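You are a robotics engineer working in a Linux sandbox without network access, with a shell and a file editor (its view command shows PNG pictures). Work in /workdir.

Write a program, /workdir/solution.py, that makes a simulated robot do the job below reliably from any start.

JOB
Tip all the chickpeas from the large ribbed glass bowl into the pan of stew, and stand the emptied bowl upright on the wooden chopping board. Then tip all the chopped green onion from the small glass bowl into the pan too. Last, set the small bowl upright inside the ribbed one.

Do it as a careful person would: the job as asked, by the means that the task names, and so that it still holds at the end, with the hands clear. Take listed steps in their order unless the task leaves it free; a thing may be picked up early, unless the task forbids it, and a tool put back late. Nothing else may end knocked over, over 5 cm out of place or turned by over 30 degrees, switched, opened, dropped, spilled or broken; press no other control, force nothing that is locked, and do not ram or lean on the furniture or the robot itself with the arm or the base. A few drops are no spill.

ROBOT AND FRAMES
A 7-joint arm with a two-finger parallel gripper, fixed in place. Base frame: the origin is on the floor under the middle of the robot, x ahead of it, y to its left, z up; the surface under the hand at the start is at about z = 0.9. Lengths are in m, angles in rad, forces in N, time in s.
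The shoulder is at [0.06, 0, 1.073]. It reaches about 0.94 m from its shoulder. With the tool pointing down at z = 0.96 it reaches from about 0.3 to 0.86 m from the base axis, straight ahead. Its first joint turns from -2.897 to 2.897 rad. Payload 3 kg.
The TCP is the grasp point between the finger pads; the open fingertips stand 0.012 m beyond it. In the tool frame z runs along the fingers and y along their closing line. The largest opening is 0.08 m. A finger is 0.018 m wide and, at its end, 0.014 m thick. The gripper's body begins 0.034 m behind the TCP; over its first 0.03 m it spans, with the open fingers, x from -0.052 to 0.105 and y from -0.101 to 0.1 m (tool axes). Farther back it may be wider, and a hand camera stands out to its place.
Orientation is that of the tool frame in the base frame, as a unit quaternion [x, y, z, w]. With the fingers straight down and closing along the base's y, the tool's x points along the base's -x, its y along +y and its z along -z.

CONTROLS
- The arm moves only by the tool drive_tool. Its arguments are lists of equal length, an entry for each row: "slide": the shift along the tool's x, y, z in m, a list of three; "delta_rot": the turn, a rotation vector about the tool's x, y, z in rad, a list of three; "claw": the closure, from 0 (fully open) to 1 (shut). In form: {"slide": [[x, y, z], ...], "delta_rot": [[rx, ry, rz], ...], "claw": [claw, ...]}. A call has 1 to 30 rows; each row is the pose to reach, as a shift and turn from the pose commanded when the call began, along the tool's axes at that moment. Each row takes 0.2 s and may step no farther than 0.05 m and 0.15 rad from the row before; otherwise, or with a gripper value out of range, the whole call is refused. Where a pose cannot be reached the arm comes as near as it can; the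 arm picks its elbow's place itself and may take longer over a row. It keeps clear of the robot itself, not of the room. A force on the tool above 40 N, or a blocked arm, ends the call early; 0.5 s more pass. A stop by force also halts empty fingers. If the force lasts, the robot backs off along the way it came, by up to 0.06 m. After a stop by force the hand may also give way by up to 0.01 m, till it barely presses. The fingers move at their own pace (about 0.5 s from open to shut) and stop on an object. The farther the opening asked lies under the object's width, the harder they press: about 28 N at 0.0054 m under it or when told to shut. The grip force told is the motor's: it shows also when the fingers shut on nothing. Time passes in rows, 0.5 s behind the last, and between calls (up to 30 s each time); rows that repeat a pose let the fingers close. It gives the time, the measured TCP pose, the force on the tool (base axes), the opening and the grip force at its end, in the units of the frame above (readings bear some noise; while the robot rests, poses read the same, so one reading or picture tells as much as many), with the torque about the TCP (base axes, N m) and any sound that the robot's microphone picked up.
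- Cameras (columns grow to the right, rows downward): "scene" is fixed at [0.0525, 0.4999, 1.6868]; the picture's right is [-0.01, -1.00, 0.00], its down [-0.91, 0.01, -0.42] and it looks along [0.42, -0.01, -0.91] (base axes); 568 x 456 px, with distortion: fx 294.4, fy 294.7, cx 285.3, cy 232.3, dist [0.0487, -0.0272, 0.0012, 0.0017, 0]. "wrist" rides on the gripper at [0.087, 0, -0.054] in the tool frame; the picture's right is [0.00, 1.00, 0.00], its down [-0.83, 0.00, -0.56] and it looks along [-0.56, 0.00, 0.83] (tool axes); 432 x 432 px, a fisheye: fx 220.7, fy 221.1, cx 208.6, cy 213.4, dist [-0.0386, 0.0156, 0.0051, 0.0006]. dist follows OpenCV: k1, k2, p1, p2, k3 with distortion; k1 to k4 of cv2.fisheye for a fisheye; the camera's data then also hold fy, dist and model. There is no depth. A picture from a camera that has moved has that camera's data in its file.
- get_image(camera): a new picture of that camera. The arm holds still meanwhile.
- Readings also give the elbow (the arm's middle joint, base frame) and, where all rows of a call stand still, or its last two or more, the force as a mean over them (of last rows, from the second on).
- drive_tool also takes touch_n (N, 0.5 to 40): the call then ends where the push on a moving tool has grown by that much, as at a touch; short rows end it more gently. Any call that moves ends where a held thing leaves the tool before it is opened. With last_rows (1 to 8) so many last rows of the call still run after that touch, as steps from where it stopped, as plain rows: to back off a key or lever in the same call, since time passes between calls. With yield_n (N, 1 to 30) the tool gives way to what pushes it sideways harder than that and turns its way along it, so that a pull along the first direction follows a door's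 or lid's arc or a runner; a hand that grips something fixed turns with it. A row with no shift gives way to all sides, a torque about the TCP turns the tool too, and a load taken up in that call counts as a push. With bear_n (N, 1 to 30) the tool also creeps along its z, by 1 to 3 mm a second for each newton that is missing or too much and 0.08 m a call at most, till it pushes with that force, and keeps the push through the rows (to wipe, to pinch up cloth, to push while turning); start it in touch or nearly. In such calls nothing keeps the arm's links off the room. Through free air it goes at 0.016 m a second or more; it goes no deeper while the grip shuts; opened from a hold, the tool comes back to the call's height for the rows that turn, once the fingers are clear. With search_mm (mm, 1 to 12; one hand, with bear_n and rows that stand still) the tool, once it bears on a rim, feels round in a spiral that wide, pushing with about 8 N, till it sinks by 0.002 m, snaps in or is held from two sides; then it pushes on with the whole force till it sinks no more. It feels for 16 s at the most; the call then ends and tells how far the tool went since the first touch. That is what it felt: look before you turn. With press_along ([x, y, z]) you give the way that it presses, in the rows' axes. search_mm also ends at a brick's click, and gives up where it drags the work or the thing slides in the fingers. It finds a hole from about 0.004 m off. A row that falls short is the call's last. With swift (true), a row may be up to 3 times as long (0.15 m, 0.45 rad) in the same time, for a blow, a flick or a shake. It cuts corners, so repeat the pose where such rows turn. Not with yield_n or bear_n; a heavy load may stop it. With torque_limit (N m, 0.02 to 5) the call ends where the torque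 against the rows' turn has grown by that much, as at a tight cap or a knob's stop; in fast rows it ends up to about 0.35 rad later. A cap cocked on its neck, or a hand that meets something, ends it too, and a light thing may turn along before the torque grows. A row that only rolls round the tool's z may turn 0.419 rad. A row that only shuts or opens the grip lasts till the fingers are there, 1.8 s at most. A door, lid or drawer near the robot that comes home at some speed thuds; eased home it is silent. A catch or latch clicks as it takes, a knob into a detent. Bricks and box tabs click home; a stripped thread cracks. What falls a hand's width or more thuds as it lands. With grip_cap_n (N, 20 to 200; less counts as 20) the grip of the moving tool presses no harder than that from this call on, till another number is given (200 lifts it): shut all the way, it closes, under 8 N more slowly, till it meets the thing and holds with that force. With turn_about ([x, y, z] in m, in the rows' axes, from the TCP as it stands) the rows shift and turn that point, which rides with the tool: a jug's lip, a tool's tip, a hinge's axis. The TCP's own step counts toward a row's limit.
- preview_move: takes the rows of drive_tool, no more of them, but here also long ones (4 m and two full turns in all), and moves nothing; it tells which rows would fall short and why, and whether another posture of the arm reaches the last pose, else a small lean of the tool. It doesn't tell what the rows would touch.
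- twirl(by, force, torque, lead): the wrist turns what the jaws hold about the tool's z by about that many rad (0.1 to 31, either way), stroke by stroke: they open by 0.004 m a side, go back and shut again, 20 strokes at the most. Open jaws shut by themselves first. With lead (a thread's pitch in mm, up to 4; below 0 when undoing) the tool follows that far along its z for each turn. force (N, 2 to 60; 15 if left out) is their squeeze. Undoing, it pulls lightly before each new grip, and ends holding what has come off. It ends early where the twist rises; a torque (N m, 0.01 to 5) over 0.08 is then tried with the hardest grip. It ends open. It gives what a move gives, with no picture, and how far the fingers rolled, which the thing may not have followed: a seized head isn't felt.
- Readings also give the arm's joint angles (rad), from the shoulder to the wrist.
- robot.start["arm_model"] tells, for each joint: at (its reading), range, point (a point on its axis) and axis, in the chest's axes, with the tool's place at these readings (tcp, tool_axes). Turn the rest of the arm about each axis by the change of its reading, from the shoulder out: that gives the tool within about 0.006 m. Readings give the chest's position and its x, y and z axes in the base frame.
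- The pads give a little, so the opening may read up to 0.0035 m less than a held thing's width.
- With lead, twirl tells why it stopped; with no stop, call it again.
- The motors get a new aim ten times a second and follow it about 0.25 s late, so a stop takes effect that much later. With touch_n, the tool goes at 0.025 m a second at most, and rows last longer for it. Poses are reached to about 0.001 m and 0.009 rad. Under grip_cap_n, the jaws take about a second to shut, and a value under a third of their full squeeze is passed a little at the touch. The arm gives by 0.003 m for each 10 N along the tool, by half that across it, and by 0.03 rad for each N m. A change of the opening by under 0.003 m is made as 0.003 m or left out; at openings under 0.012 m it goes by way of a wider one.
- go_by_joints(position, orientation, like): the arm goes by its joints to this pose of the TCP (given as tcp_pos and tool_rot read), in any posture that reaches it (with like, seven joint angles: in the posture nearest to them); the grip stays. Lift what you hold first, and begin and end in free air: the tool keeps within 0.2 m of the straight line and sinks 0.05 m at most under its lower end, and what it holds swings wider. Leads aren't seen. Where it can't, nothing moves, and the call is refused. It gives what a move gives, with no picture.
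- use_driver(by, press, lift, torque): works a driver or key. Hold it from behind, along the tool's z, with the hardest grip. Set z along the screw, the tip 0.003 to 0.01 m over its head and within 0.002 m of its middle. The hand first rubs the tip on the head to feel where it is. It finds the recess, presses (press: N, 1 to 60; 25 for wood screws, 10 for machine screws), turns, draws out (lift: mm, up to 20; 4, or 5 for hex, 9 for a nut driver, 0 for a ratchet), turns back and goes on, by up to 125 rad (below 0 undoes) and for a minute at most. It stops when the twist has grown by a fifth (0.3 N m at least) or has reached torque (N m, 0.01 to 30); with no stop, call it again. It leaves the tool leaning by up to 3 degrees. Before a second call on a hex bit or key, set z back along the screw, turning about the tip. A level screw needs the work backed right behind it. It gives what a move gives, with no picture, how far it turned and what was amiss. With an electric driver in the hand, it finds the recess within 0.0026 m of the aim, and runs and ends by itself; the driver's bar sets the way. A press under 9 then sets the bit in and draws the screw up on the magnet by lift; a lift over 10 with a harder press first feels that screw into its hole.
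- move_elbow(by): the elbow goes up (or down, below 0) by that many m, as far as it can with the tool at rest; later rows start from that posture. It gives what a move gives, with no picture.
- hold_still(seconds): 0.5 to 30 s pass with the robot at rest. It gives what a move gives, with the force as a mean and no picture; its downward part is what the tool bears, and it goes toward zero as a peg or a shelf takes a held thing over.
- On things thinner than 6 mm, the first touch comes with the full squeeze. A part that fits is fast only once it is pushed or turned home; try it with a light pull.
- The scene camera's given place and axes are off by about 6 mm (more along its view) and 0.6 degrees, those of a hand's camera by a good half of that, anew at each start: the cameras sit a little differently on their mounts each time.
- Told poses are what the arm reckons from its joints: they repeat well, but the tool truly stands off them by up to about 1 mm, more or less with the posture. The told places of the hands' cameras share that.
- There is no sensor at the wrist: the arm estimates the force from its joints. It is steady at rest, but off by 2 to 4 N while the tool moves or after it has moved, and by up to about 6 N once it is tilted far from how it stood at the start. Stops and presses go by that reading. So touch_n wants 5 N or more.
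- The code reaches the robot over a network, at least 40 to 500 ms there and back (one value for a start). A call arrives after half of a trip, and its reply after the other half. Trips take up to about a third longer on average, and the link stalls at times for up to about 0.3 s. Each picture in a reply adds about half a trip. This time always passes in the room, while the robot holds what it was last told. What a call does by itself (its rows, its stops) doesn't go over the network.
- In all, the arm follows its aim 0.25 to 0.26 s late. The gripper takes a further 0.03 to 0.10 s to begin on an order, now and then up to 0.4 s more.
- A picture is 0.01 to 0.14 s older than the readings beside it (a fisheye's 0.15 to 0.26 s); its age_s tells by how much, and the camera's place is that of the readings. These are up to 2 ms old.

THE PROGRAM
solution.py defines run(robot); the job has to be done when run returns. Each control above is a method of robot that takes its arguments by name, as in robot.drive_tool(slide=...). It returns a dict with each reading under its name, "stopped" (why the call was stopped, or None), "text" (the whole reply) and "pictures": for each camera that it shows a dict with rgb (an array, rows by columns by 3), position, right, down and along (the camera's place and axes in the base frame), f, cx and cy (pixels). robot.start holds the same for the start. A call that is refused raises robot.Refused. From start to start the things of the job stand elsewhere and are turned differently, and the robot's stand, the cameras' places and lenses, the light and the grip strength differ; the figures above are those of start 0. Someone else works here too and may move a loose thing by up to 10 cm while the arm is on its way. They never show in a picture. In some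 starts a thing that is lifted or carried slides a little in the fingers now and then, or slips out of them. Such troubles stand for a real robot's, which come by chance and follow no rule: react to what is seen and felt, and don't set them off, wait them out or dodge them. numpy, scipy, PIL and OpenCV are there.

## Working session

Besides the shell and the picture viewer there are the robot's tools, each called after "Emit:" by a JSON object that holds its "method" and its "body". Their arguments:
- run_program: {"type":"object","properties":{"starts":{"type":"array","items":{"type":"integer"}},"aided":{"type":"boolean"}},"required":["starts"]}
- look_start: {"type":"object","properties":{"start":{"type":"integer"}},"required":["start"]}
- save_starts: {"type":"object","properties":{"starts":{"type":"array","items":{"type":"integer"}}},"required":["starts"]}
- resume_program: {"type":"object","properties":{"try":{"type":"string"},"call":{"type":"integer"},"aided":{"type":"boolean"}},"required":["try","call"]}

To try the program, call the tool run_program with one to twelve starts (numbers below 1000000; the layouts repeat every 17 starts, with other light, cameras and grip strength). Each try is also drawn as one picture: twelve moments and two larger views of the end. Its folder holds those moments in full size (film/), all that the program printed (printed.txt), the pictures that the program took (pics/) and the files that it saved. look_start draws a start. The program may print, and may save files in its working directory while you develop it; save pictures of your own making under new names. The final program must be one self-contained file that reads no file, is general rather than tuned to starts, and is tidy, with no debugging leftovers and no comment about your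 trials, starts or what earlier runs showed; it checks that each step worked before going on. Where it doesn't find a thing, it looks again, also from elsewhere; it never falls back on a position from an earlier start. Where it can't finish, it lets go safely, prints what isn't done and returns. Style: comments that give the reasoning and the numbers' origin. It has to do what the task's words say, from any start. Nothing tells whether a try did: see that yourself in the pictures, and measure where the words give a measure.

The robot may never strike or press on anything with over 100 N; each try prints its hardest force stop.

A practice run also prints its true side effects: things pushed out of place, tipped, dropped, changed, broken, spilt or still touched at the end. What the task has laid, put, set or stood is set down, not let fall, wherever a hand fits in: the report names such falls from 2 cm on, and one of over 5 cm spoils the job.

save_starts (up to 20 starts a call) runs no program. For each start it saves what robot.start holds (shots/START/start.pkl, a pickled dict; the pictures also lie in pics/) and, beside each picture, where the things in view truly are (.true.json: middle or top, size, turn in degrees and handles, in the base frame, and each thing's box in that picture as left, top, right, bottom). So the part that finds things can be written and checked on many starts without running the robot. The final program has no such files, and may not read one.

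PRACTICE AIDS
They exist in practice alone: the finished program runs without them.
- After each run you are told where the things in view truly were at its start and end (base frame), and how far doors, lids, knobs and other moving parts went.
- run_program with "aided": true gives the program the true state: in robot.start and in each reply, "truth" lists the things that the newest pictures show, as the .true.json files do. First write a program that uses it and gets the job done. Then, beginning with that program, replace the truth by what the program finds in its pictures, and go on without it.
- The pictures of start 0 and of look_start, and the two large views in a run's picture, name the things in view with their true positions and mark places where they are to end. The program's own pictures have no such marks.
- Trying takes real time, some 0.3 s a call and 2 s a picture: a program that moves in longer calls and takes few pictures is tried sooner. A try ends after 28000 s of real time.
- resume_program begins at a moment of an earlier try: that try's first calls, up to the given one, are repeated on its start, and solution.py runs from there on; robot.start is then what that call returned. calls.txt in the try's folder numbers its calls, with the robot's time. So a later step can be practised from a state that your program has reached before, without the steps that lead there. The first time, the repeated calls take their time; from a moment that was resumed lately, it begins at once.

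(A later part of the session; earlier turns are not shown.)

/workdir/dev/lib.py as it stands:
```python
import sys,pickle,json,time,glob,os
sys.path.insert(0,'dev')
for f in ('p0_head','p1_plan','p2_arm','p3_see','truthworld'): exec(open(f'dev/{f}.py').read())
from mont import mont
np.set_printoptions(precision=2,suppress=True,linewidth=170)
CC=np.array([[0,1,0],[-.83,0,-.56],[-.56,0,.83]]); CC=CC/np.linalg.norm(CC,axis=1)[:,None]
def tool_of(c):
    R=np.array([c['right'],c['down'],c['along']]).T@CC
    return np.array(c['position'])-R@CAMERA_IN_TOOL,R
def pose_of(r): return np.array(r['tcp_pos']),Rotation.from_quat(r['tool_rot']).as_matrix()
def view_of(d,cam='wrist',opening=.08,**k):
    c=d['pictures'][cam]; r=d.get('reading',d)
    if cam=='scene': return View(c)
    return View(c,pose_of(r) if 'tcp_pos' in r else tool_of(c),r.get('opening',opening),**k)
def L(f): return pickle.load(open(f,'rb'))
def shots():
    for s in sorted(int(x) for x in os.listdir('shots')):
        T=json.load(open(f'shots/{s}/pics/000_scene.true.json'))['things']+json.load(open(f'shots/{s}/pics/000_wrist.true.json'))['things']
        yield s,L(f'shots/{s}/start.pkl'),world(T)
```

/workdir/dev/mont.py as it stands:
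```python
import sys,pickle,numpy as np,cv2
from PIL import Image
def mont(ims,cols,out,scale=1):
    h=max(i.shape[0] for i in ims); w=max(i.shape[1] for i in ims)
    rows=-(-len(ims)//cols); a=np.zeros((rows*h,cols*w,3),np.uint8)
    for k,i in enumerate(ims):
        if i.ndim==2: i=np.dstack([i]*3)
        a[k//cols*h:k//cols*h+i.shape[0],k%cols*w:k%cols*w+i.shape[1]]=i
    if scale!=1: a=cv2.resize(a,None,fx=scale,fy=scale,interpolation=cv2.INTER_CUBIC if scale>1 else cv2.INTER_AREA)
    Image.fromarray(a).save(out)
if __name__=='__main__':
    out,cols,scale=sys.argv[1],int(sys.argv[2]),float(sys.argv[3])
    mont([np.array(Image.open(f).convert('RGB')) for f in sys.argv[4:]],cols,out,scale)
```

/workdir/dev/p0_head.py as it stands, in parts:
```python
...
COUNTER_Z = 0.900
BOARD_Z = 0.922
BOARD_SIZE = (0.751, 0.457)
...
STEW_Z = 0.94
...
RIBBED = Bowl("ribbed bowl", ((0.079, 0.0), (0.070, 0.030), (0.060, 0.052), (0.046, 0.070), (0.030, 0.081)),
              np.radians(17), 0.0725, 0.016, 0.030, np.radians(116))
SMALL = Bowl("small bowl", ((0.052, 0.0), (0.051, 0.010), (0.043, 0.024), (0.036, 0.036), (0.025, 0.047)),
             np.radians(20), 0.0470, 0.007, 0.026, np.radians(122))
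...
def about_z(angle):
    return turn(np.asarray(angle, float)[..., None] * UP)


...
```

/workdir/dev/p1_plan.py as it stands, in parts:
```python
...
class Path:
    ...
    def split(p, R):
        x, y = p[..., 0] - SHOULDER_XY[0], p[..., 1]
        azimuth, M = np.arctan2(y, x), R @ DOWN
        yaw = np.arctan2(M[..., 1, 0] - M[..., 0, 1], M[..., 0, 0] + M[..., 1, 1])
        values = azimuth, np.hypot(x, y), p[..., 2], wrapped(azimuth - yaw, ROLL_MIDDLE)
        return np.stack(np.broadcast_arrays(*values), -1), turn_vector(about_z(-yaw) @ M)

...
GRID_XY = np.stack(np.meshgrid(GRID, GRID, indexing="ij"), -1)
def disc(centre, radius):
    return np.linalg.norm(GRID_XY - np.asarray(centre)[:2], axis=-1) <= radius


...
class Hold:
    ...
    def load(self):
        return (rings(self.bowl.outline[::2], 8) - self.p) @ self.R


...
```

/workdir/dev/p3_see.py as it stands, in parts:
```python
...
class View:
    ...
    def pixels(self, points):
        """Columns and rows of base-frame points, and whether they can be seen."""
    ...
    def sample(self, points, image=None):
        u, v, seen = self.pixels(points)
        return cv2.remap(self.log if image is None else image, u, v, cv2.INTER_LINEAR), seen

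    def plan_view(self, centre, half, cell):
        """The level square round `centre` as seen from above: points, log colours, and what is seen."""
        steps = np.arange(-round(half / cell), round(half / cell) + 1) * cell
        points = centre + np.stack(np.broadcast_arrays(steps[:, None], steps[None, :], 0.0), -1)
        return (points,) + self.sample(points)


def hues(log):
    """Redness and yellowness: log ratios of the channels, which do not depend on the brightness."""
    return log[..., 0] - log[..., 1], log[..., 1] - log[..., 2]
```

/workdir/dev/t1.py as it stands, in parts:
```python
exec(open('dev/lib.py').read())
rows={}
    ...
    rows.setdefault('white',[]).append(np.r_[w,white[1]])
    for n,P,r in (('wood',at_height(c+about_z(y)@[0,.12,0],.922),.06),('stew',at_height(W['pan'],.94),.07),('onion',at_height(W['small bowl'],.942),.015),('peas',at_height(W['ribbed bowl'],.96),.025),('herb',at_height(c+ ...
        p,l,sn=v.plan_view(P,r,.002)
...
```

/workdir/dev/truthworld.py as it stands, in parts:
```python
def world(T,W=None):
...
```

View /tmp/a.png

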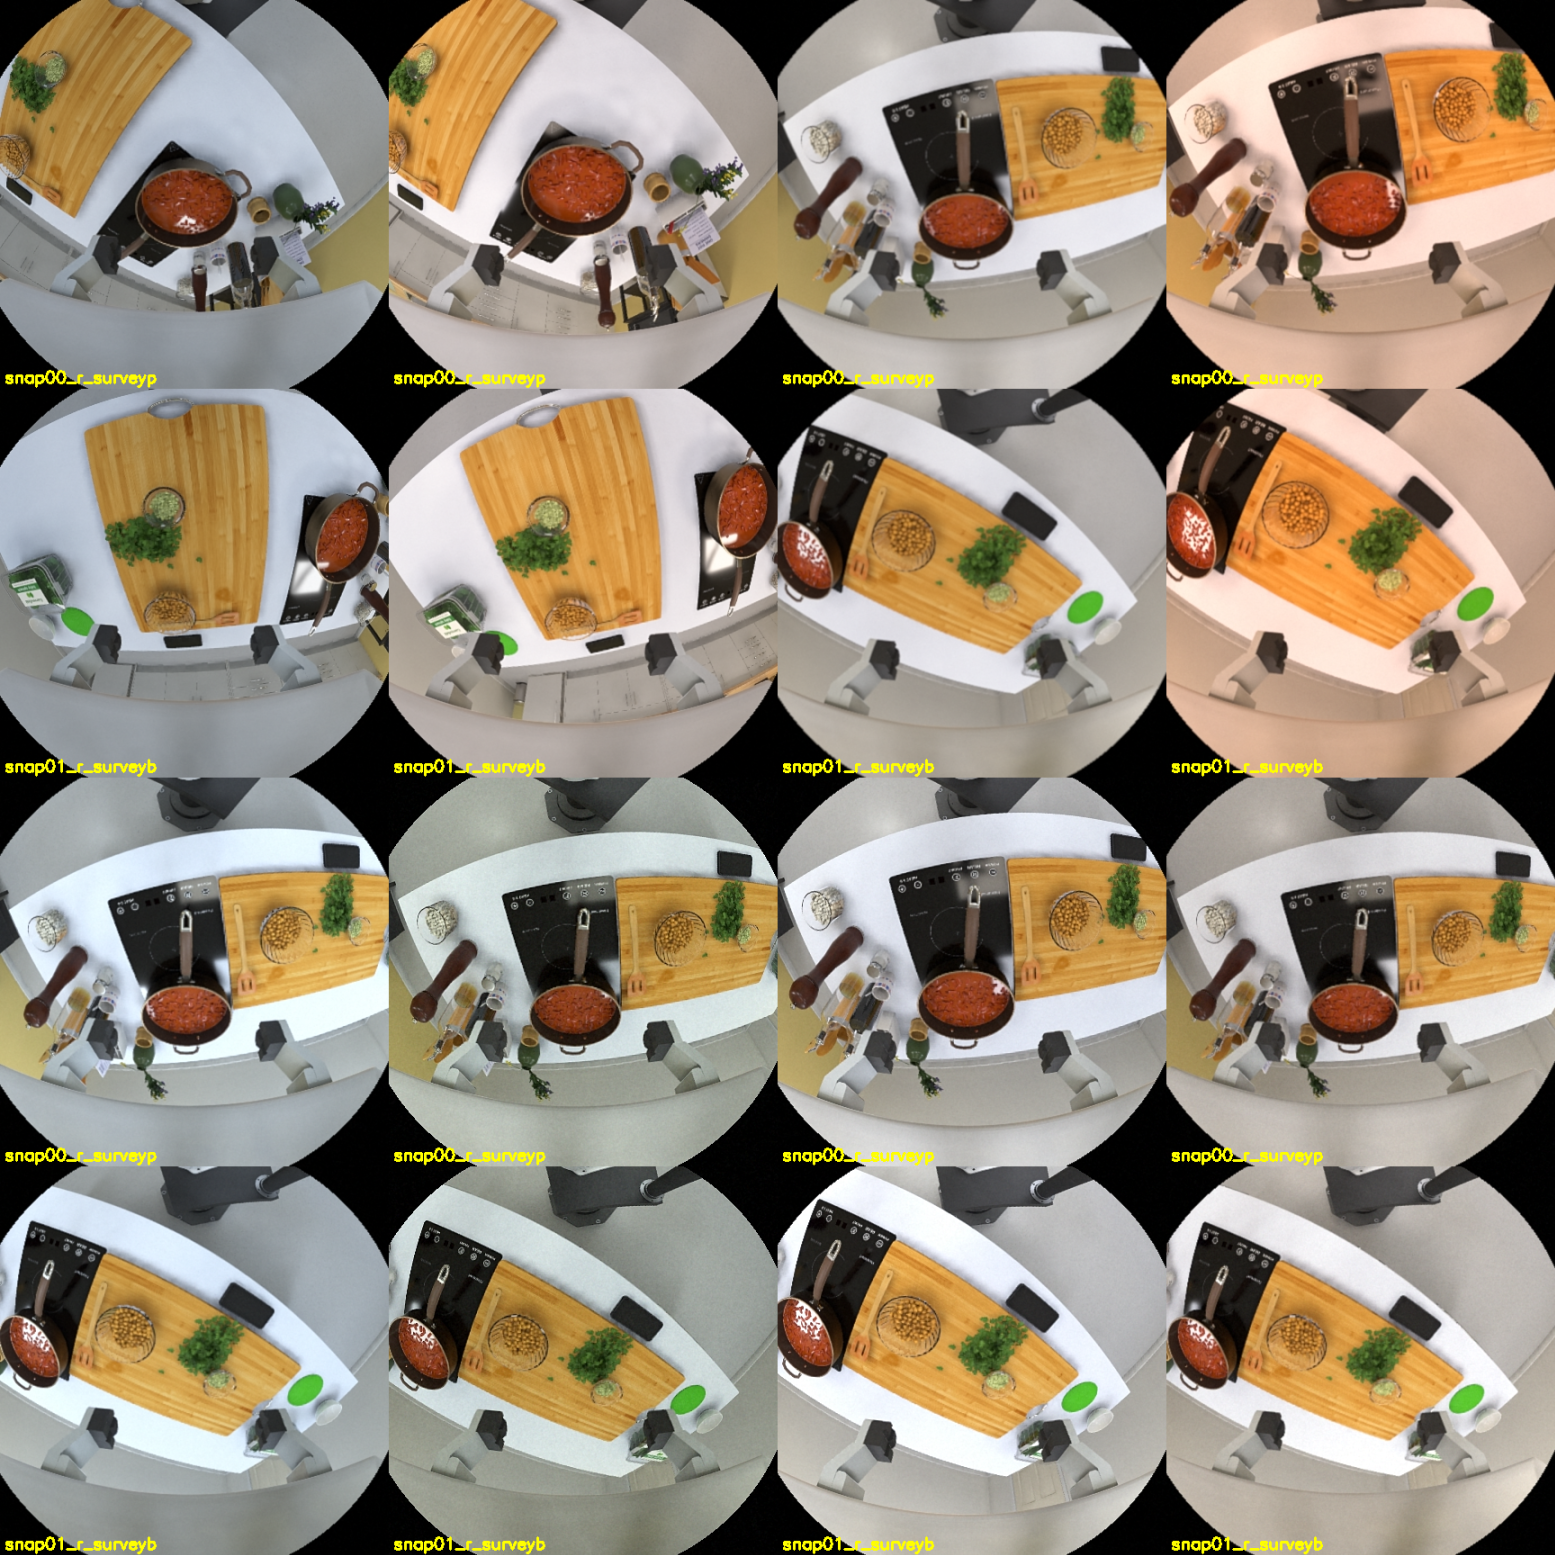

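```bash
cd /workdir && python - <<'E'
exec(open('dev/lib.py').read())
ims=[]
for s,st,W in shots():
    if s<17:
        im=st['pictures']['scene']['rgb'].copy(); cv2.putText(im,str(s),(5,40),0,1.4,(255,0,255),3); ims.append(cv2.resize(im,(320,256),interpolation=cv2.INTER_AREA))
        print(s,'pan',W['pan'][:2],'hd %.0f'%np.degrees(W['handle']),'board',W['board'][0][:2],'%.0f'%np.degrees(W['board'][1]),'r',(W['ribbed bowl']-W['board'][0])@about_z(W['board'][1])[:,:2],'s',(W['small bowl']-W['board'][0])@about_z(W['board'][1])[:,:2], np.array(st['tcp_pos']))
mont(ims,5,'/tmp/a.png')
E
```

```text
0 pan [0.31 0.67] hd 34 board [0.68 0.27] -122 r [ 0.22 -0.08] s [-0.09 -0.04] [0.33 0.31 1.37]
1 pan [0.59 0.46] hd -11 board [ 0.58 -0.05] 1 r [ 0.22 -0.08] s [-0.09 -0.05] [ 0.45 -0.25  1.35]
2 pan [0.59 0.36] hd -11 board [ 0.57 -0.17] -4 r [ 0.22 -0.08] s [-0.09 -0.05] [0.43 0.17 1.33]
3 pan [0.68 0.53] hd -146 board [0.18 0.78] -45 r [ 0.22 -0.08] s [-0.09 -0.04] [0.36 0.28 1.34]
4 pan [ 0.76 -0.21] hd 169 board [0.58 0.33] -90 r [ 0.22 -0.08] s [-0.09 -0.04] [0.44 0.32 1.26]
5 pan [0.59 0.46] hd -11 board [ 0.61 -0.16] -1 r [ 0.22 -0.08] s [-0.09 -0.04] [ 0.43 -0.16  1.27]
6 pan [0.72 0.42] hd -146 board [0.21 0.68] -45 r [ 0.22 -0.08] s [-0.09 -0.04] [0.05 0.46 1.35]
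7 pan [ 0.76 -0.16] hd 168 board [0.58 0.38] -90 r [ 0.22 -0.08] s [-0.09 -0.04] [ 0.48 -0.22  1.3 ]
8 pan [0.65 0.49] hd -146 board [0.14 0.74] -45 r [ 0.22 -0.08] s [-0.09 -0.04] [-0.19  0.45  1.31]
9 pan [0.75 0.46] hd -146 board [0.25 0.71] -45 r [ 0.22 -0.08] s [-0.09 -0.04] [-0.09  0.55  1.32]
10 pan [0.72 0.49] hd -146 board [0.21 0.74] -45 r [ 0.22 -0.08] s [-0.09 -0.04] [0.12 0.54 1.28]
11 pan [0.68 0.46] hd -146 board [0.18 0.71] -45 r [ 0.22 -0.08] s [-0.09 -0.04] [-0.07  0.39  1.24]
12 pan [0.75 0.46] hd -146 board [0.25 0.71] -45 r [ 0.22 -0.08] s [-0.09 -0.04] [0.15 0.46 1.28]
13 pan [0.72 0.49] hd -146 board [0.21 0.74] -45 r [ 0.22 -0.08] s [-0.09 -0.04] [0.3  0.24 1.33]
14 pan [0.68 0.46] hd -146 board [0.18 0.71] -45 r [ 0.22 -0.08] s [-0.09 -0.04] [0.15 0.36 1.34]
15 pan [0.72 0.49] hd -146 board [0.21 0.74] -45 r [ 0.22 -0.08] s [-0.09 -0.04] [0.44 0.2  1.32]
16 pan [0.68 0.46] hd -146 board [0.18 0.71] -45 r [ 0.22 -0.08] s [-0.09 -0.04] [-0.12  0.41  1.28]
```

View /tmp/a.png

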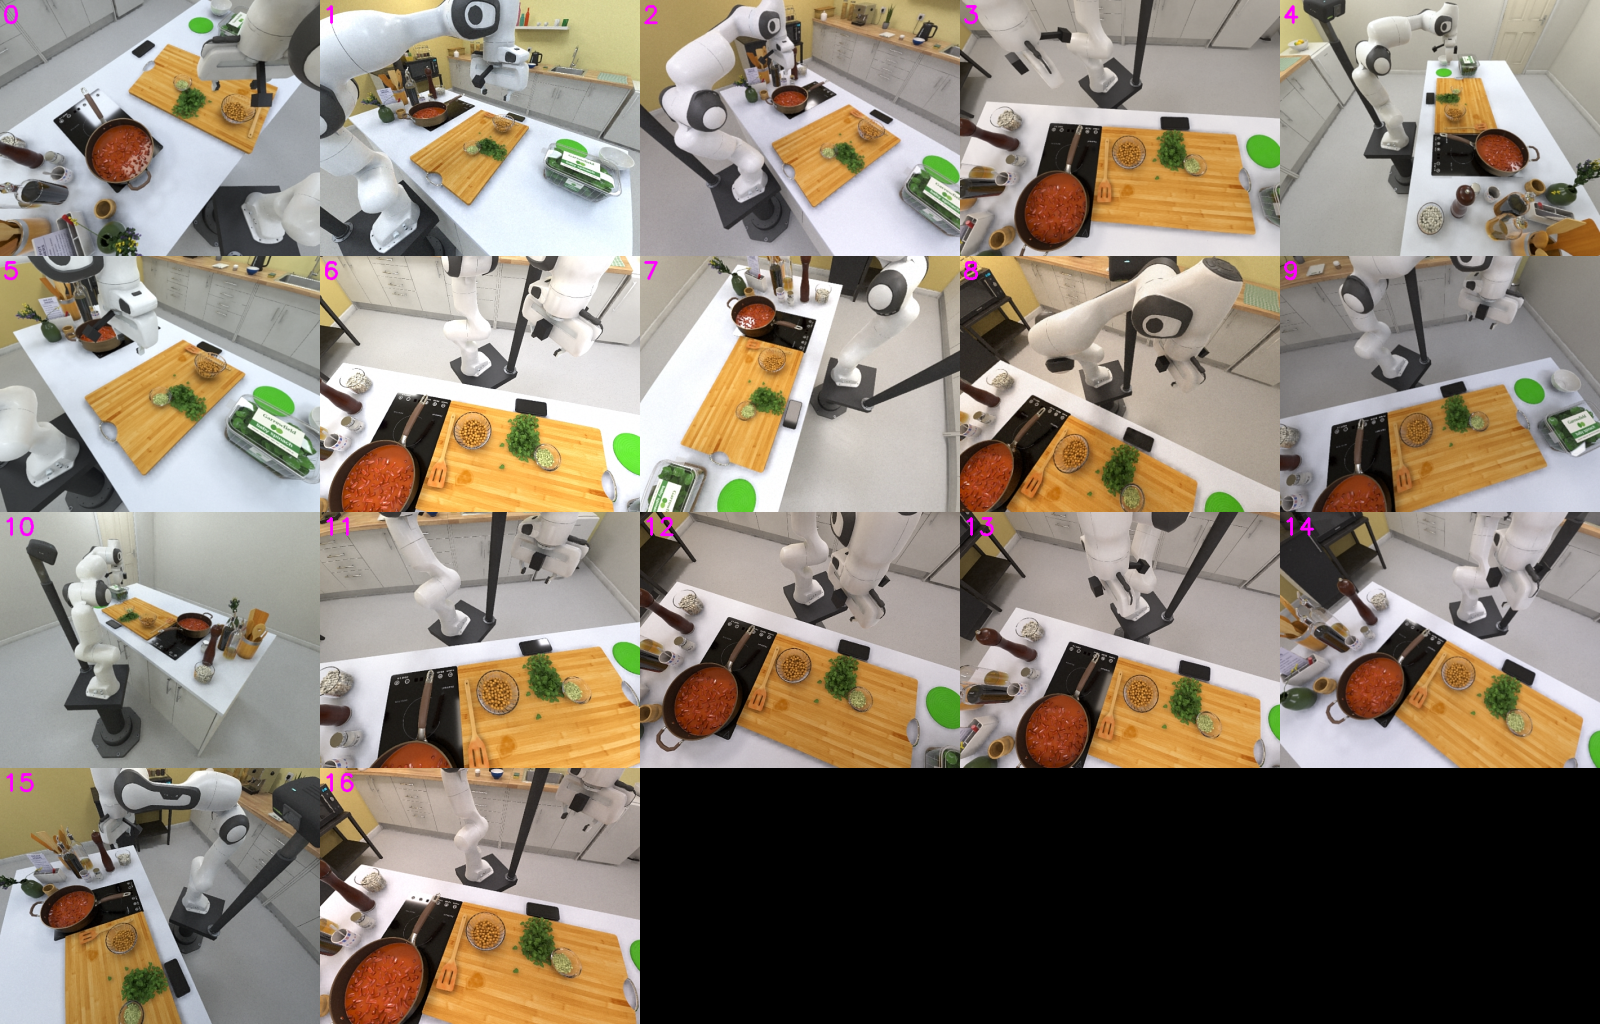

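```bash
cd /workdir && cat > dev/t2.py <<'E'
exec(open('dev/lib.py').read())
ims=[]
for f in ['runs/011_start1/img004.pkl','runs/011_start7/img008.pkl','runs/011_start7/img017.pkl','runs/011_start7/img023.pkl','runs/011_start7/img059.pkl','runs/011_start7/img065.pkl']:
    d=L(f); v=view_of(d); c=d['pictures']['wrist']
    uu,vv=np.meshgrid(np.arange(432),np.arange(432))
    K=np.array([[c['f'],0,c['cx']],[0,c['fy'],c['cy']],[0,0,1]])
    xy=cv2.fisheye.undistortPoints(np.stack([uu,vv],-1).reshape(-1,1,2).astype(np.float64),K,np.array(c['dist'],float)).reshape(432,432,2)
    P=v.position+.3*(np.dstack([xy,np.ones((432,432))])@v.axes)
    seen=v.pixels(P)[2]
    im=c['rgb'].copy(); e=seen^ndimage.binary_erosion(seen); im[e]=(255,0,255); ims.append(im)
mont(ims,3,'/tmp/a.png',1.2)
E
python dev/t2.py; ls runs/011_start1 | head -5
```

```text
calls.txt
film
film.png
img004.pkl
img008.pkl
```

View /tmp/a.png

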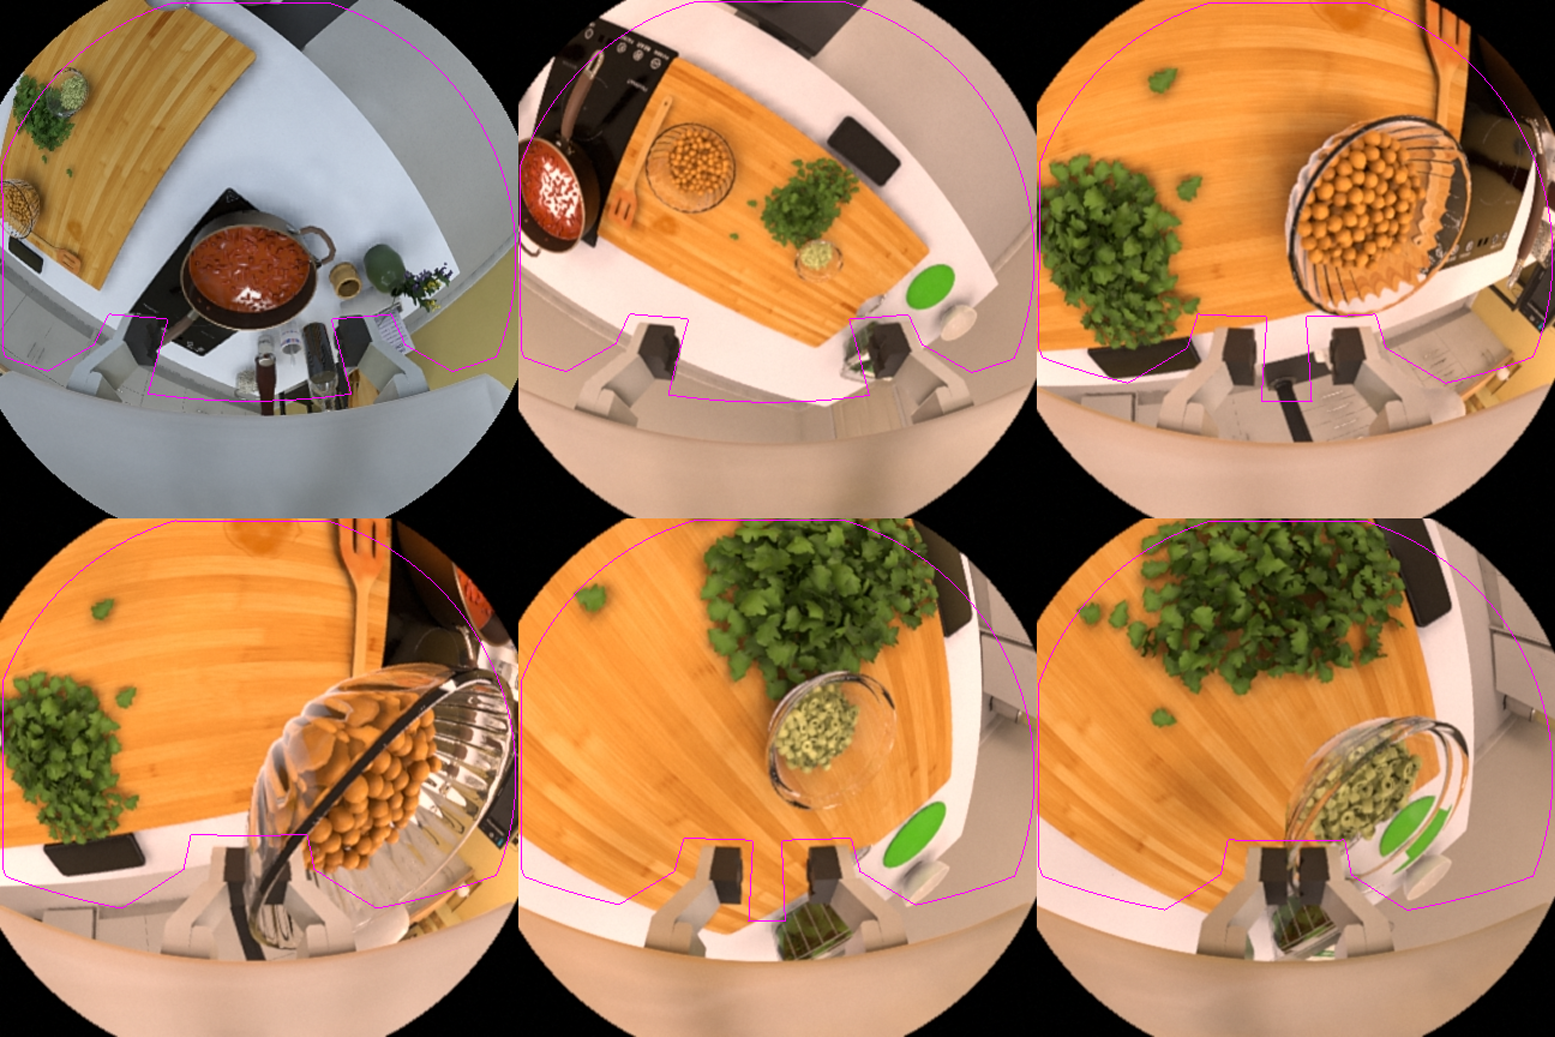

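```bash
cd /workdir && cat > dev/t3.py <<'E'
exec(open('dev/lib.py').read())
def grid_points(z): return np.dstack([GRID_XY,np.full(GRID_XY.shape[:2],z)])
def white_of(v):
    log,seen=v.sample(grid_points(COUNTER_Z)); log=log[seen&disc((0,0),1.1)]
    log=log[log.max(-1)<np.log(258)]
    return np.median(log[log.min(-1)>=np.percentile(log.min(-1),70)],0)
def between(x,a,b): return (x>a)&(x<b)
def round_mean(x,r):
    k=cv2.getStructuringElement(cv2.MORPH_ELLIPSE,(2*r+1,)*2).astype(np.float32)
    return cv2.filter2D(x.astype(np.float32),-1,k/k.sum(),borderType=cv2.BORDER_CONSTANT)
data=[]
for s,st,W in shots():
    for cam in ('scene','wrist'): data.append((f'{s}{cam}',view_of(st,cam),W))
for dd in sorted(glob.glob('runs/007*')+glob.glob('runs/011*')):
    s=int(dd.split('start')[1]); W=[w for k,_,w in shots() if k==s][0]
    for f in sorted(glob.glob(dd+'/snap0[01]*')): data.append((f'{s}{f[-11:-4]}',view_of(L(f)),W))
pickle.dump([(n,v.lens,v.tool_pose,W) for n,v,W in data],open('/tmp/coarse.pkl','wb'))
ims=[]
for n,v,W in data:
    w=white_of(v)
    log,seen=v.sample(grid_points(BOARD_Z)); log=log-w; r,y=hues(log)
    wood=seen&between(r,.18,.48)&between(y,.5,1.0)&(log[...,1]>-.9)
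    wood=ndimage.binary_opening(wood,np.ones((3,3)))
    lab,k=ndimage.label(wood); A=0; e=0
    hull=np.zeros(wood.shape,np.uint8)
    if k:
        big=lab==1+np.argmax(np.bincount(lab.ravel())[1:])
        cv2.fillConvexPoly(hull,cv2.convexHull(cv2.findNonZero(big.astype(np.uint8))),1)
        A=hull.sum()*1e-4/np.prod(BOARD_SIZE); e=np.linalg.norm(GRID_XY[hull>0].mean(0)-W['board'][0][:2])
    log,seen=v.sample(grid_points(STEW_Z)); log=log-w; r,y=hues(log)
    stew=seen&(r>.55)&(y>.3)
    m=round_mean(stew,11); i=np.unravel_index(m.argmax(),m.shape)
    print(n,'board %.2f %.2f'%(A,e),'pan %.2f %.3f'%(m.max(),np.linalg.norm(GRID_XY[i]-W['pan'][:2])),end=' | ' if len(ims)%2==0 else '\n')
    ims.append(np.dstack([stew*255,wood*255,seen*80+hull*100]).astype(np.uint8))
mont(ims[:34]+ims[-24:],10,'/tmp/a.png',.65)
E
python dev/t3.py
```

```text
0scene board 0.88 0.03 pan 0.92 0.029 | 0wrist board 0.94 0.01 pan 0.89 0.025
1scene board 0.93 0.00 pan 0.84 0.033 | 1wrist board 0.87 0.01 pan 0.86 0.026
2scene board 0.95 0.02 pan 0.94 0.019 | 2wrist board 0.91 0.02 pan 0.93 0.023
3scene board 0.95 0.01 pan 0.95 0.009 | 3wrist board 0.43 0.21 pan 0.94 0.014
4scene board 0.87 0.03 pan 0.94 0.020 | 4wrist board 0.93 0.02 pan 0.89 0.045
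5scene board 0.98 0.01 pan 0.45 0.068 | 5wrist board 0.87 0.01 pan 0.80 0.017
6scene board 0.63 0.11 pan 0.96 0.029 | 6wrist board 0.92 0.02 pan 0.89 0.015
7scene board 0.95 0.03 pan 0.76 0.049 | 7wrist board 0.64 0.12 pan 0.74 0.022
8scene board 0.42 0.20 pan 0.75 0.043 | 8wrist board 0.78 0.05 pan 0.37 0.019
9scene board 0.96 0.03 pan 0.58 0.044 | 9wrist board 0.92 0.02 pan 0.40 0.017
10scene board 0.87 0.05 pan 0.74 0.020 | 10wrist board 0.88 0.03 pan 0.89 0.023
11scene board 0.78 0.04 pan 0.25 0.128 | 11wrist board 0.79 0.04 pan 0.02 0.225
12scene board 0.85 0.02 pan 0.97 0.008 | 12wrist board 0.88 0.04 pan 0.82 0.016
13scene board 0.80 0.07 pan 0.96 0.037 | 13wrist board 0.52 0.17 pan 0.49 0.001
14scene board 0.82 0.06 pan 0.96 0.017 | 14wrist board 0.77 0.07 pan 0.71 0.020
15scene board 0.53 0.17 pan 0.96 0.015 | 15wrist board 0.33 0.25 pan 0.92 0.010
16scene board 0.80 0.06 pan 0.96 0.017 | 16wrist board 0.90 0.02 pan 0.11 0.085
17scene board 0.95 0.01 pan 0.90 0.038 | 17wrist board 0.96 0.02 pan 0.77 0.035
18scene board 0.94 0.01 pan 0.90 0.019 | 18wrist board 0.83 0.03 pan 0.93 0.014
19scene board 0.96 0.01 pan 0.90 0.038 | 19wrist board 0.82 0.03 pan 0.99 0.009
20scene board 0.65 0.14 pan 0.99 0.031 | 20wrist board 0.22 0.29 pan 0.84 0.036
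21scene board 0.80 0.07 pan 0.82 0.020 | 21wrist board 0.76 0.07 pan 0.90 0.022
22scene board 0.96 0.00 pan 0.94 0.049 | 22wrist board 0.69 0.03 pan 0.89 0.025
23scene board 0.83 0.06 pan 0.96 0.029 | 23wrist board 0.42 0.21 pan 0.00 0.306
24scene board 0.98 0.01 pan 0.64 0.042 | 24wrist board 0.88 0.03 pan 0.84 0.031
25scene board 0.53 0.17 pan 0.97 0.030 | 25wrist board 0.06 0.32 pan 0.75 0.024
26scene board 0.75 0.09 pan 0.97 0.017 | 26wrist board 0.58 0.14 pan 0.79 0.022
27scene board 0.65 0.11 pan 0.98 0.010 | 27wrist board 0.24 0.28 pan 0.94 0.030
28scene board 0.81 0.08 pan 0.98 0.022 | 28wrist board 0.41 0.21 pan 0.87 0.028
29scene board 0.78 0.06 pan 0.97 0.030 | 29wrist board 0.35 0.24 pan 0.77 0.024
30scene board 0.96 0.02 pan 0.97 0.037 | 30wrist board 0.85 0.05 pan 0.82 0.030
31scene board 0.94 0.01 pan 0.92 0.036 | 31wrist board 0.95 0.02 pan 0.74 0.039
32scene board 0.92 0.03 pan 0.96 0.010 | 32wrist board 0.91 0.02 pan 0.74 0.015
33scene board 0.84 0.04 pan 0.99 0.008 | 33wrist board 0.43 0.20 pan 0.83 0.024
34scene board 1.00 0.01 pan 0.97 0.025 | 34wrist board 0.73 0.09 pan 0.46 0.027
35scene board 0.98 0.01 pan 0.90 0.023 | 35wrist board 0.86 0.02 pan 0.56 0.037
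36scene board 0.95 0.02 pan 0.94 0.010 | 36wrist board 0.91 0.03 pan 0.98 0.031
0surveyp board 0.75 0.06 pan 0.92 0.025 | 0surveyb board 0.93 0.02 pan 0.71 0.038
3surveyp board 0.86 0.05 pan 0.94 0.017 | 3surveyb board 0.90 0.02 pan 0.74 0.023
5surveyp board 0.53 0.11 pan 0.87 0.013 | 5surveyb board 0.87 0.01 pan 0.74 0.030
8surveyp board 0.81 0.06 pan 0.98 0.043 | 8surveyb board 0.93 0.03 pan 0.77 0.050
1surveyp board 0.69 0.06 pan 0.87 0.012 | 1surveyb board 0.90 0.01 pan 0.98 0.009
10surveyp board 0.85 0.05 pan 0.98 0.020 | 10surveyb board 0.94 0.02 pan 0.78 0.027
11surveyp board 0.79 0.07 pan 0.99 0.026 | 11surveyb board 0.95 0.02 pan 0.63 0.029
13surveyp board 0.84 0.05 pan 0.97 0.010 | 13surveyb board 0.91 0.03 pan 0.70 0.021
2surveyp board 0.60 0.09 pan 0.96 0.014 | 2surveyb board 0.95 0.01 pan 0.86 0.018
6surveyp board 0.75 0.07 pan 0.97 0.001 | 6surveyb board 0.92 0.03 pan 0.61 0.022
7surveyp board 0.69 0.10 pan 0.95 0.015 | 7surveyb board 0.93 0.03 pan 0.48 0.015
9surveyp board 0.81 0.06 pan 0.90 0.006 | 9surveyb board 0.92 0.03 pan 0.58 0.016
```

View /tmp/a.png

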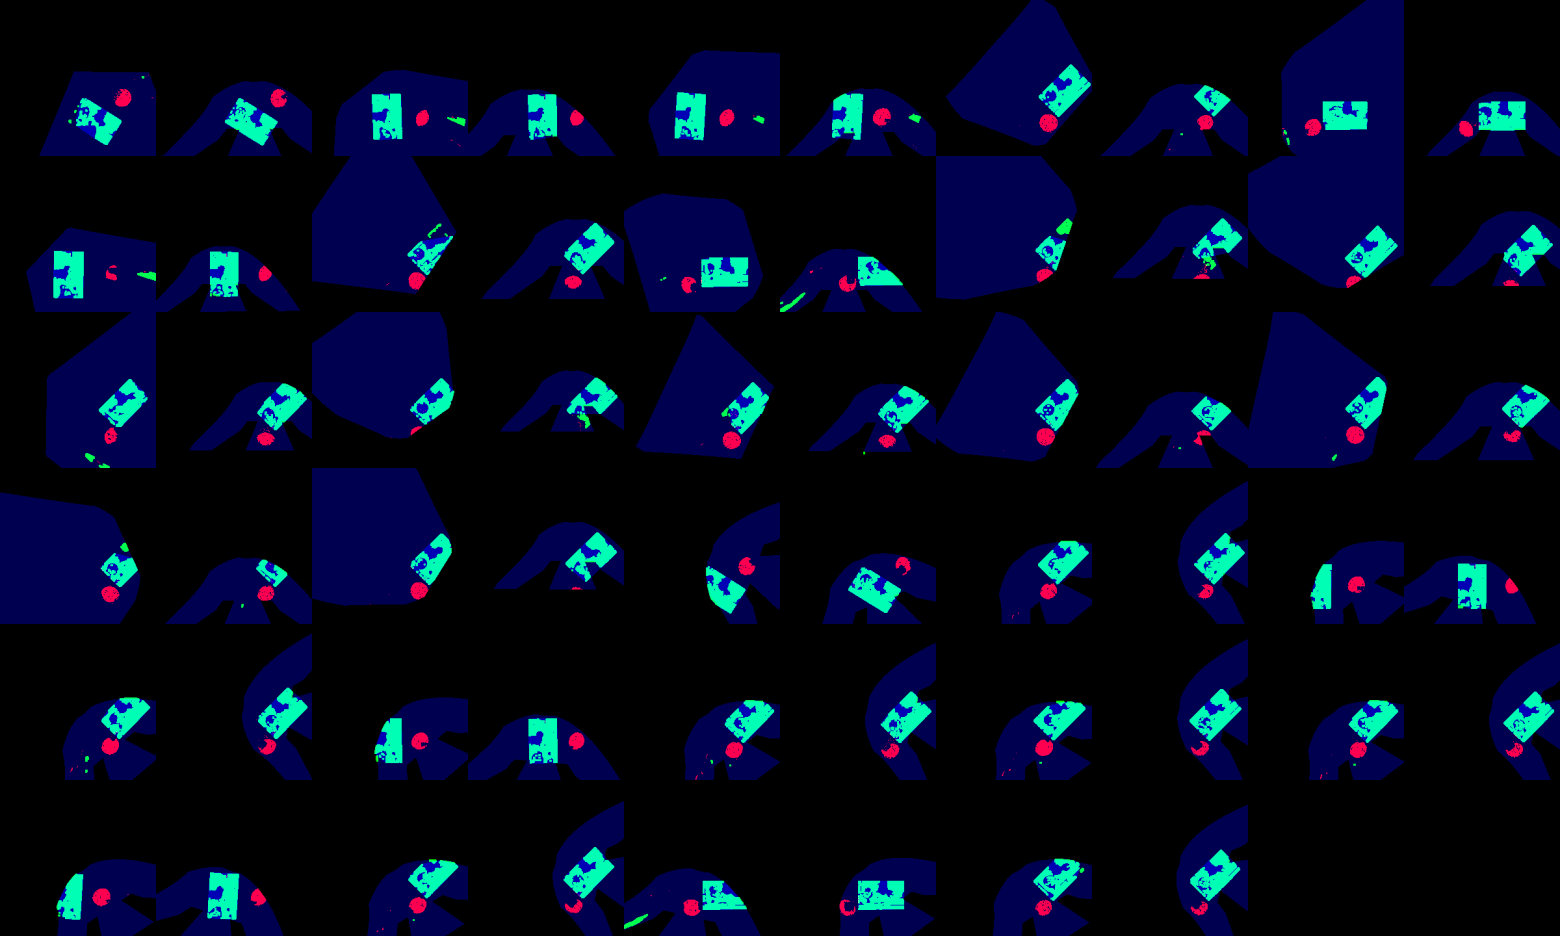

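```bash
cd /workdir && cat > dev/t4.py <<'E'
exec(open('dev/lib.py').read())
def snaps(pat):
    for dd in sorted(glob.glob('runs/007*')+glob.glob('runs/011*')):
        s=int(dd.split('start')[1]); W0=world(sum([json.load(open(f'shots/{s}/pics/000_{c}.true.json'))['things'] for c in ('scene','wrist')],[]))
        for f in sorted(glob.glob(dd+'/snap*'+pat+'.pkl')):
            d=L(f); yield s,f,d,world(d['truth'],W0)
if __name__=='__main__':
  ims=[]
  for pat,b,half in (('r_look1',RIBBED,.1),('r_empty',RIBBED,.1),('r_above',RIBBED,.1),('s_look1',SMALL,.067),('s_above',SMALL,.067),('s_nested',SMALL,.1)):
    for k,(s,f,d,W) in enumerate(snaps(pat)):
        if k%2: continue
        v=view_of(d,opening=.03 if 'above' in pat else .08)
        p,l,sn=v.plan_view(W[b.name],half,half/125)
        im=np.clip(np.exp(l)-8,0,255).astype(np.uint8); im[~sn]//=3; cv2.circle(im,(125,125),2,(255,0,255),-1); ims.append(im)
  mont(ims,6,'/tmp/a.png')
E
python dev/t4.py
```

```text
(no output)
```

View /tmp/a.png

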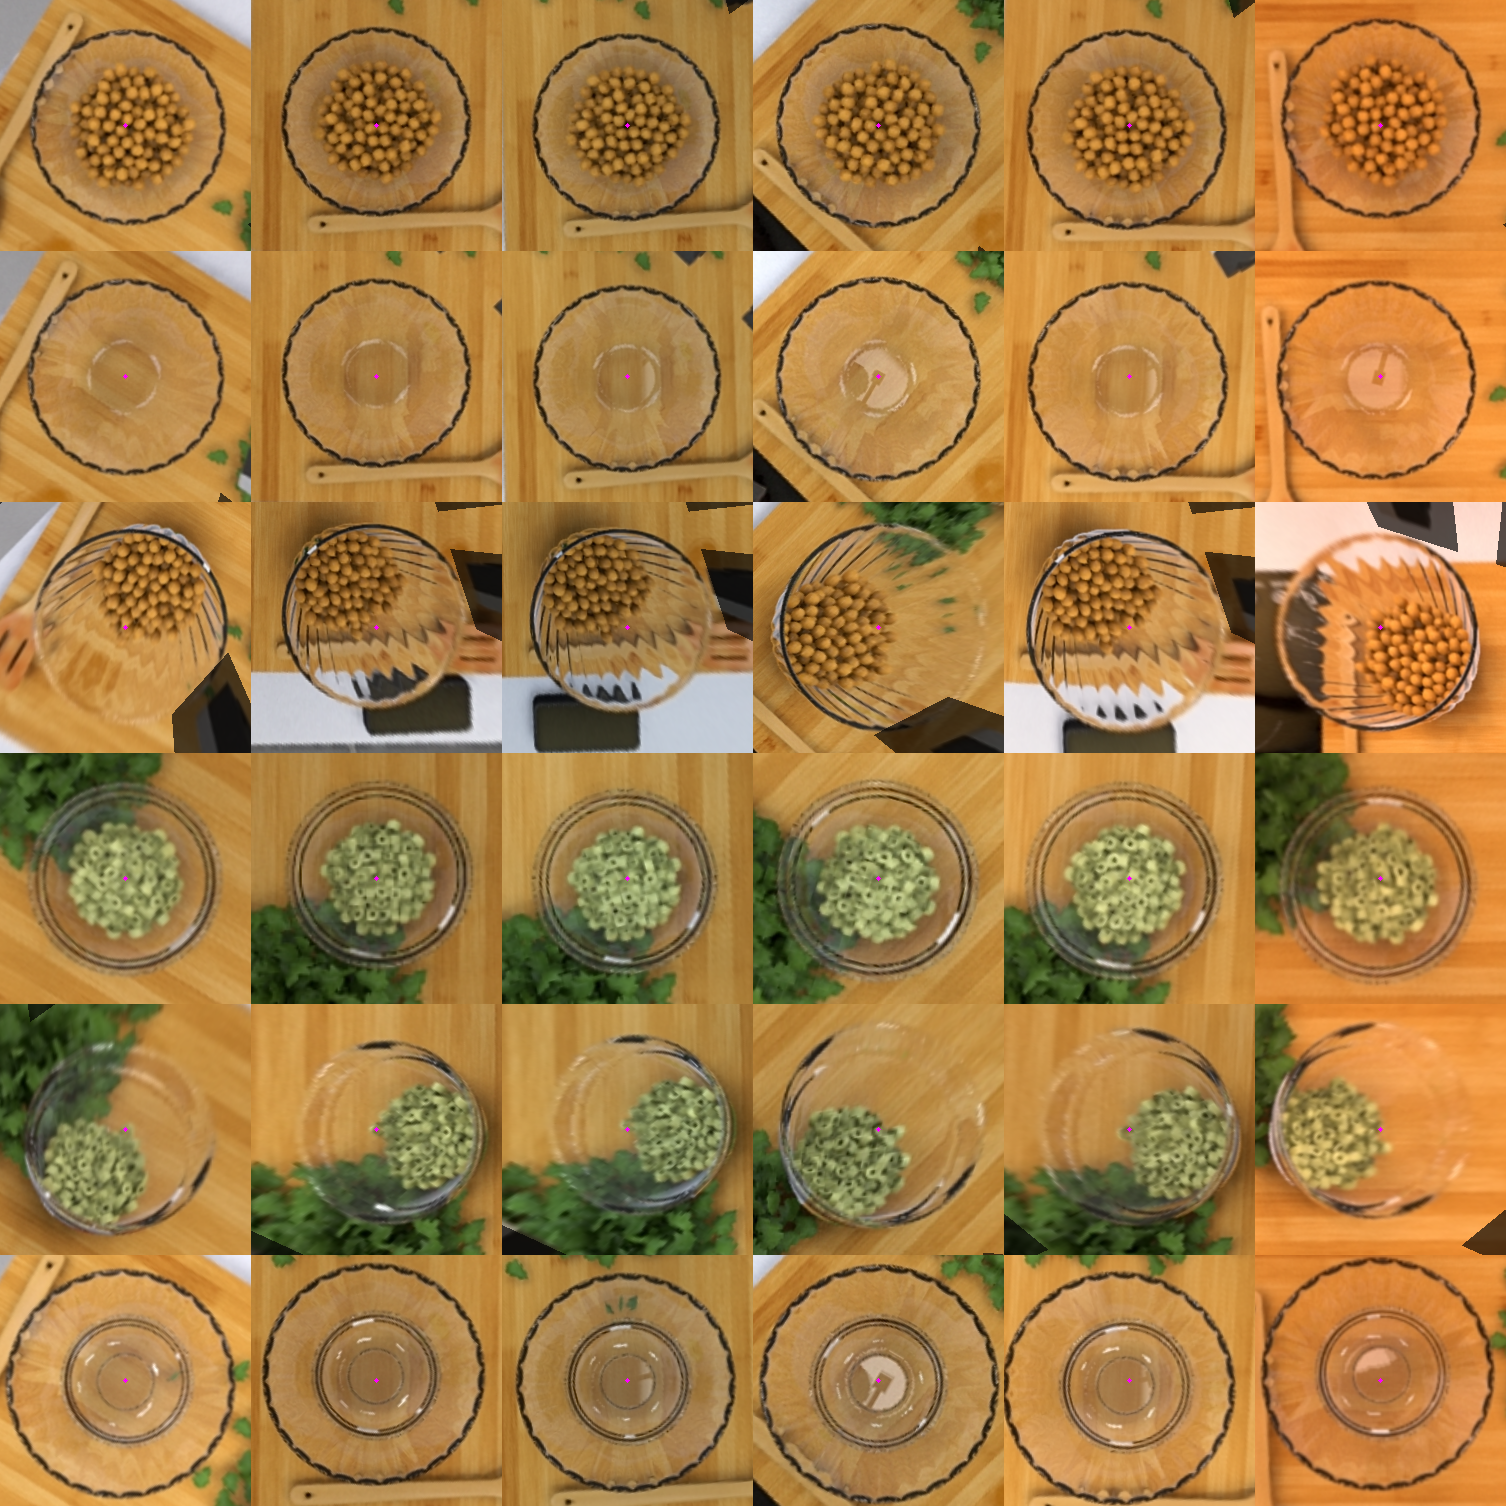

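```bash
cd /workdir && cat > dev/ring.py <<'E'
def edge_field(log, faint=0.03):
    """Edge directions as complex numbers at twice their angle."""
    g=[ndimage.gaussian_filter(log,(1,1,0),order=o) for o in ((1,0,0),(0,1,0))]
    g=g[0]+1j*g[1]
    sq=ndimage.gaussian_filter((g*g).mean(-1),1); n=ndimage.gaussian_filter((np.abs(g)**2).mean(-1),1)
    return sq/(n+faint**2)
def ring_scores(field,radius,width):
    n=int(radius+3*width); s=np.arange(-n,n+1); z=s[:,None]+1j*s[None,:]
    w=np.exp(-.5*((np.abs(z)-radius)/width)**2); k=w/w.sum()*np.exp(2j*np.angle(z))
    f=lambda a,b: cv2.filter2D(a.astype(np.float32),-1,b.astype(np.float32),borderType=cv2.BORDER_CONSTANT)
    return f(field.real,k.real)+f(field.imag,k.imag)
def find_ring(v,guess,radius,width,reach,cell=.001,faint=.03,scales=np.arange(.95,1.051,.0125),dbg=False):
    p,log,seen=v.plan_view(guess,reach+1.1*radius,cell)
    field=edge_field(log,faint)*ndimage.binary_erosion(seen,iterations=3)
    S=np.stack([ring_scores(field,k*radius/cell,width/cell) for k in scales])
    S=S*(np.linalg.norm(p-guess,axis=-1)<=reach)
    k,i,j=np.unravel_index(S.argmax(),S.shape)
    second=S.max(0)[np.linalg.norm(p-p[i,j],axis=-1)>.02].max(initial=0)
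    return p[i,j],scales[k],S.max(),second
E
cat > dev/t5.py <<'E'
__name__='x'; exec(open('dev/t4.py').read()); exec(open('dev/ring.py').read())
for pat,b,r,w in (('r_look1',RIBBED,.077,.0015),('r_look2',RIBBED,.077,.0015),('r_empty',RIBBED,.077,.0015),('r_above',RIBBED,.077,.0015),('r_off',RIBBED,.077,.0015),('s_look1',SMALL,.047,.002),('s_look2',SMALL,.047,.002),('s_above',SMALL,.047,.002),('s_nested',SMALL,.047,.002),('r_surveyb',RIBBED,.077,.002),('r_surveyb',SMALL,.047,.002)):
    o=[]; t=time.time()
    for s,f,d,W in snaps(pat):
        v=view_of(d,opening=.03 if 'above' in pat or 'off' in pat else .08); c=W[b.name].copy()
        if 'nested' in pat: c[2]=.975
        p,k,sc,s2=find_ring(v,c,r,w,.13)
        o.append([*(p-c)[:2]*1e3,(k-1)*100,sc*100,s2*100])
    print(pat,b.name,'%.2f'%((time.time()-t)/12)); print(np.round(o).astype(int).T)
E
python dev/t5.py
```

```text
r_look1 ribbed bowl 0.16
[[ 1  0 -3  9  1  1  0  3  3 -2 -6 -1]
 [ 2  2  0  4 -1  0  0  2 -2  0  0 -4]
 [ 1  1 -1  0 -3  2  5  0  4  4  4  2]
 [81 79 82 79 83 78 78 79 81 79 79 82]
 [31 29 33 32 34 32 31 31 30 31 28 29]]
r_look2 ribbed bowl 0.16
[[ 1  0 -4 -5  0 -2  2  3  5 -2  1  3]
 [-1  1 -2  7  0 -3 -1 -2  2 -2 -5  0]
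 [ 2  1 -1  0 -3  2  5  1  4  4  4  2]
 [81 80 81 80 82 79 77 80 81 79 79 80]
 [30 29 33 31 34 31 30 31 32 31 30 30]]
r_empty ribbed bowl 0.15
[[ 0  0 -3 -8  2  2  2  4  4 -1  3  2]
 [ 0  2  0  2  0 -1  0  2 -1 -3 -3  0]
 [ 2  1 -1  0 -3  2  5  1  4  4  4  2]
 [80 79 81 79 81 78 76 80 79 79 78 80]
 [27 26 30 29 32 30 26 26 27 26 25 24]]
r_above ribbed bowl 0.15
[[ -2   1  -9 -10  -6   2  -1   5   4   0   4   4]
 [  2  -2  -3   2  -5  -6   1  -4  -4   0  -2  -7]
 [ -1  -3  -5  -4  -5  -3   4  -4   0  -1   0  -4]
 [ 61  64  72  75  71  66  58  65  73  71  80  63]
 [ 30  26  28  33  30  25  31  26  26  36  33  30]]
r_off ribbed bowl 0.14
[[-2  2 -8 -9 -4  3  0  5  4  0  3  4]
 [ 2 -1  1  1 -3 -5  5 -2 -3 -4 -3 -2]
 [-1  0 -5 -4 -5  0  5 -3  1  1  1  0]
 [69 69 73 80 75 70 67 69 73 83 80 62]
 [38 24 26 38 34 27 30 26 36 33 32 28]]
s_look1 small bowl 0.10
[[ 1 -1 -1 -6  3 -2  2  0  2  0  3  2]
 [ 1  1  3  0  0  3  0  3 -1 -2 -1  2]
 [-1 -1 -4 -3 -5 -1  4 -1  1  2  1  0]
 [78 76 82 76 80 82 79 79 84 71 78 80]
 [27 24 27 33 32 27 24 26 25 24 29 35]]
s_look2 small bowl 0.10
[[ 3 -2  1 -2  0 -1  0  2  0 -2 -4  2]
 [-1  2  2 10 -1  3 -3  4  4 -2  2 -1]
 [ 0 -1 -4  0 -5 -1  2  0  1  1  0  0]
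 [81 76 81 80 80 86 84 82 83 74 80 85]
 [26 26 25 25 24 29 28 26 25 24 26 27]]
s_above small bowl 0.10
[[  7  -6   1  -3  -3  -3   4  -4   2 -10   1  -8]
 [ -5 -10   8  -2   7 -11  -8  -6  13  -4 -13 -12]
 [  5  -5   1  -5   0  -5  -3  -5  -4   0  -4  -5]
 [ 53  52  59  49  58  55  48  49  54  49  42  50]
 [ 24  29  24  29  24  29  28  25  30  25  27  23]]
s_nested small bowl 0.10
[[ 1 -1 -3 -7  1 -1  2  0  4 -1 -5  3]
 [ 1  2  0  3  1  3  1  2 -3 -2  1  0]
 [ 2  1 -1 -3 -3  1  4  0  2  4  2  1]
 [80 79 83 82 84 86 85 83 86 75 82 84]
 [26 24 29 29 28 32 33 27 26 25 24 24]]
r_surveyb ribbed bowl 0.15
[[  2   0 -13   9 -13   3   4   0  -7  -1  -5   0]
 [  2   2   5   3   0  -1   1  -2   2  -2  -2  -7]
 [  1  -1   1   0   1   4   5   2   4   4   2   2]
 [ 72  49  37  59  45  56  62  52  44  55  69  56]
 [ 26  28  24  28  25  27  28  24  29  24  30  27]]
r_surveyb small bowl 0.10
[[-17   1  -1  11  -2   9   6   5  -5   3 -13  -1]
 [ -6 -27   3 -14  -1  -2 -11 -19   2 -18 -10 -23]
 [  0  -5  -1   5   2   5   2   5   5   0   5   1]
 [ 30  28  53  29  61  32  31  29  54  30  34  24]
 [ 21  24  26  20  28  28  21  19  27  18  23  23]]
```

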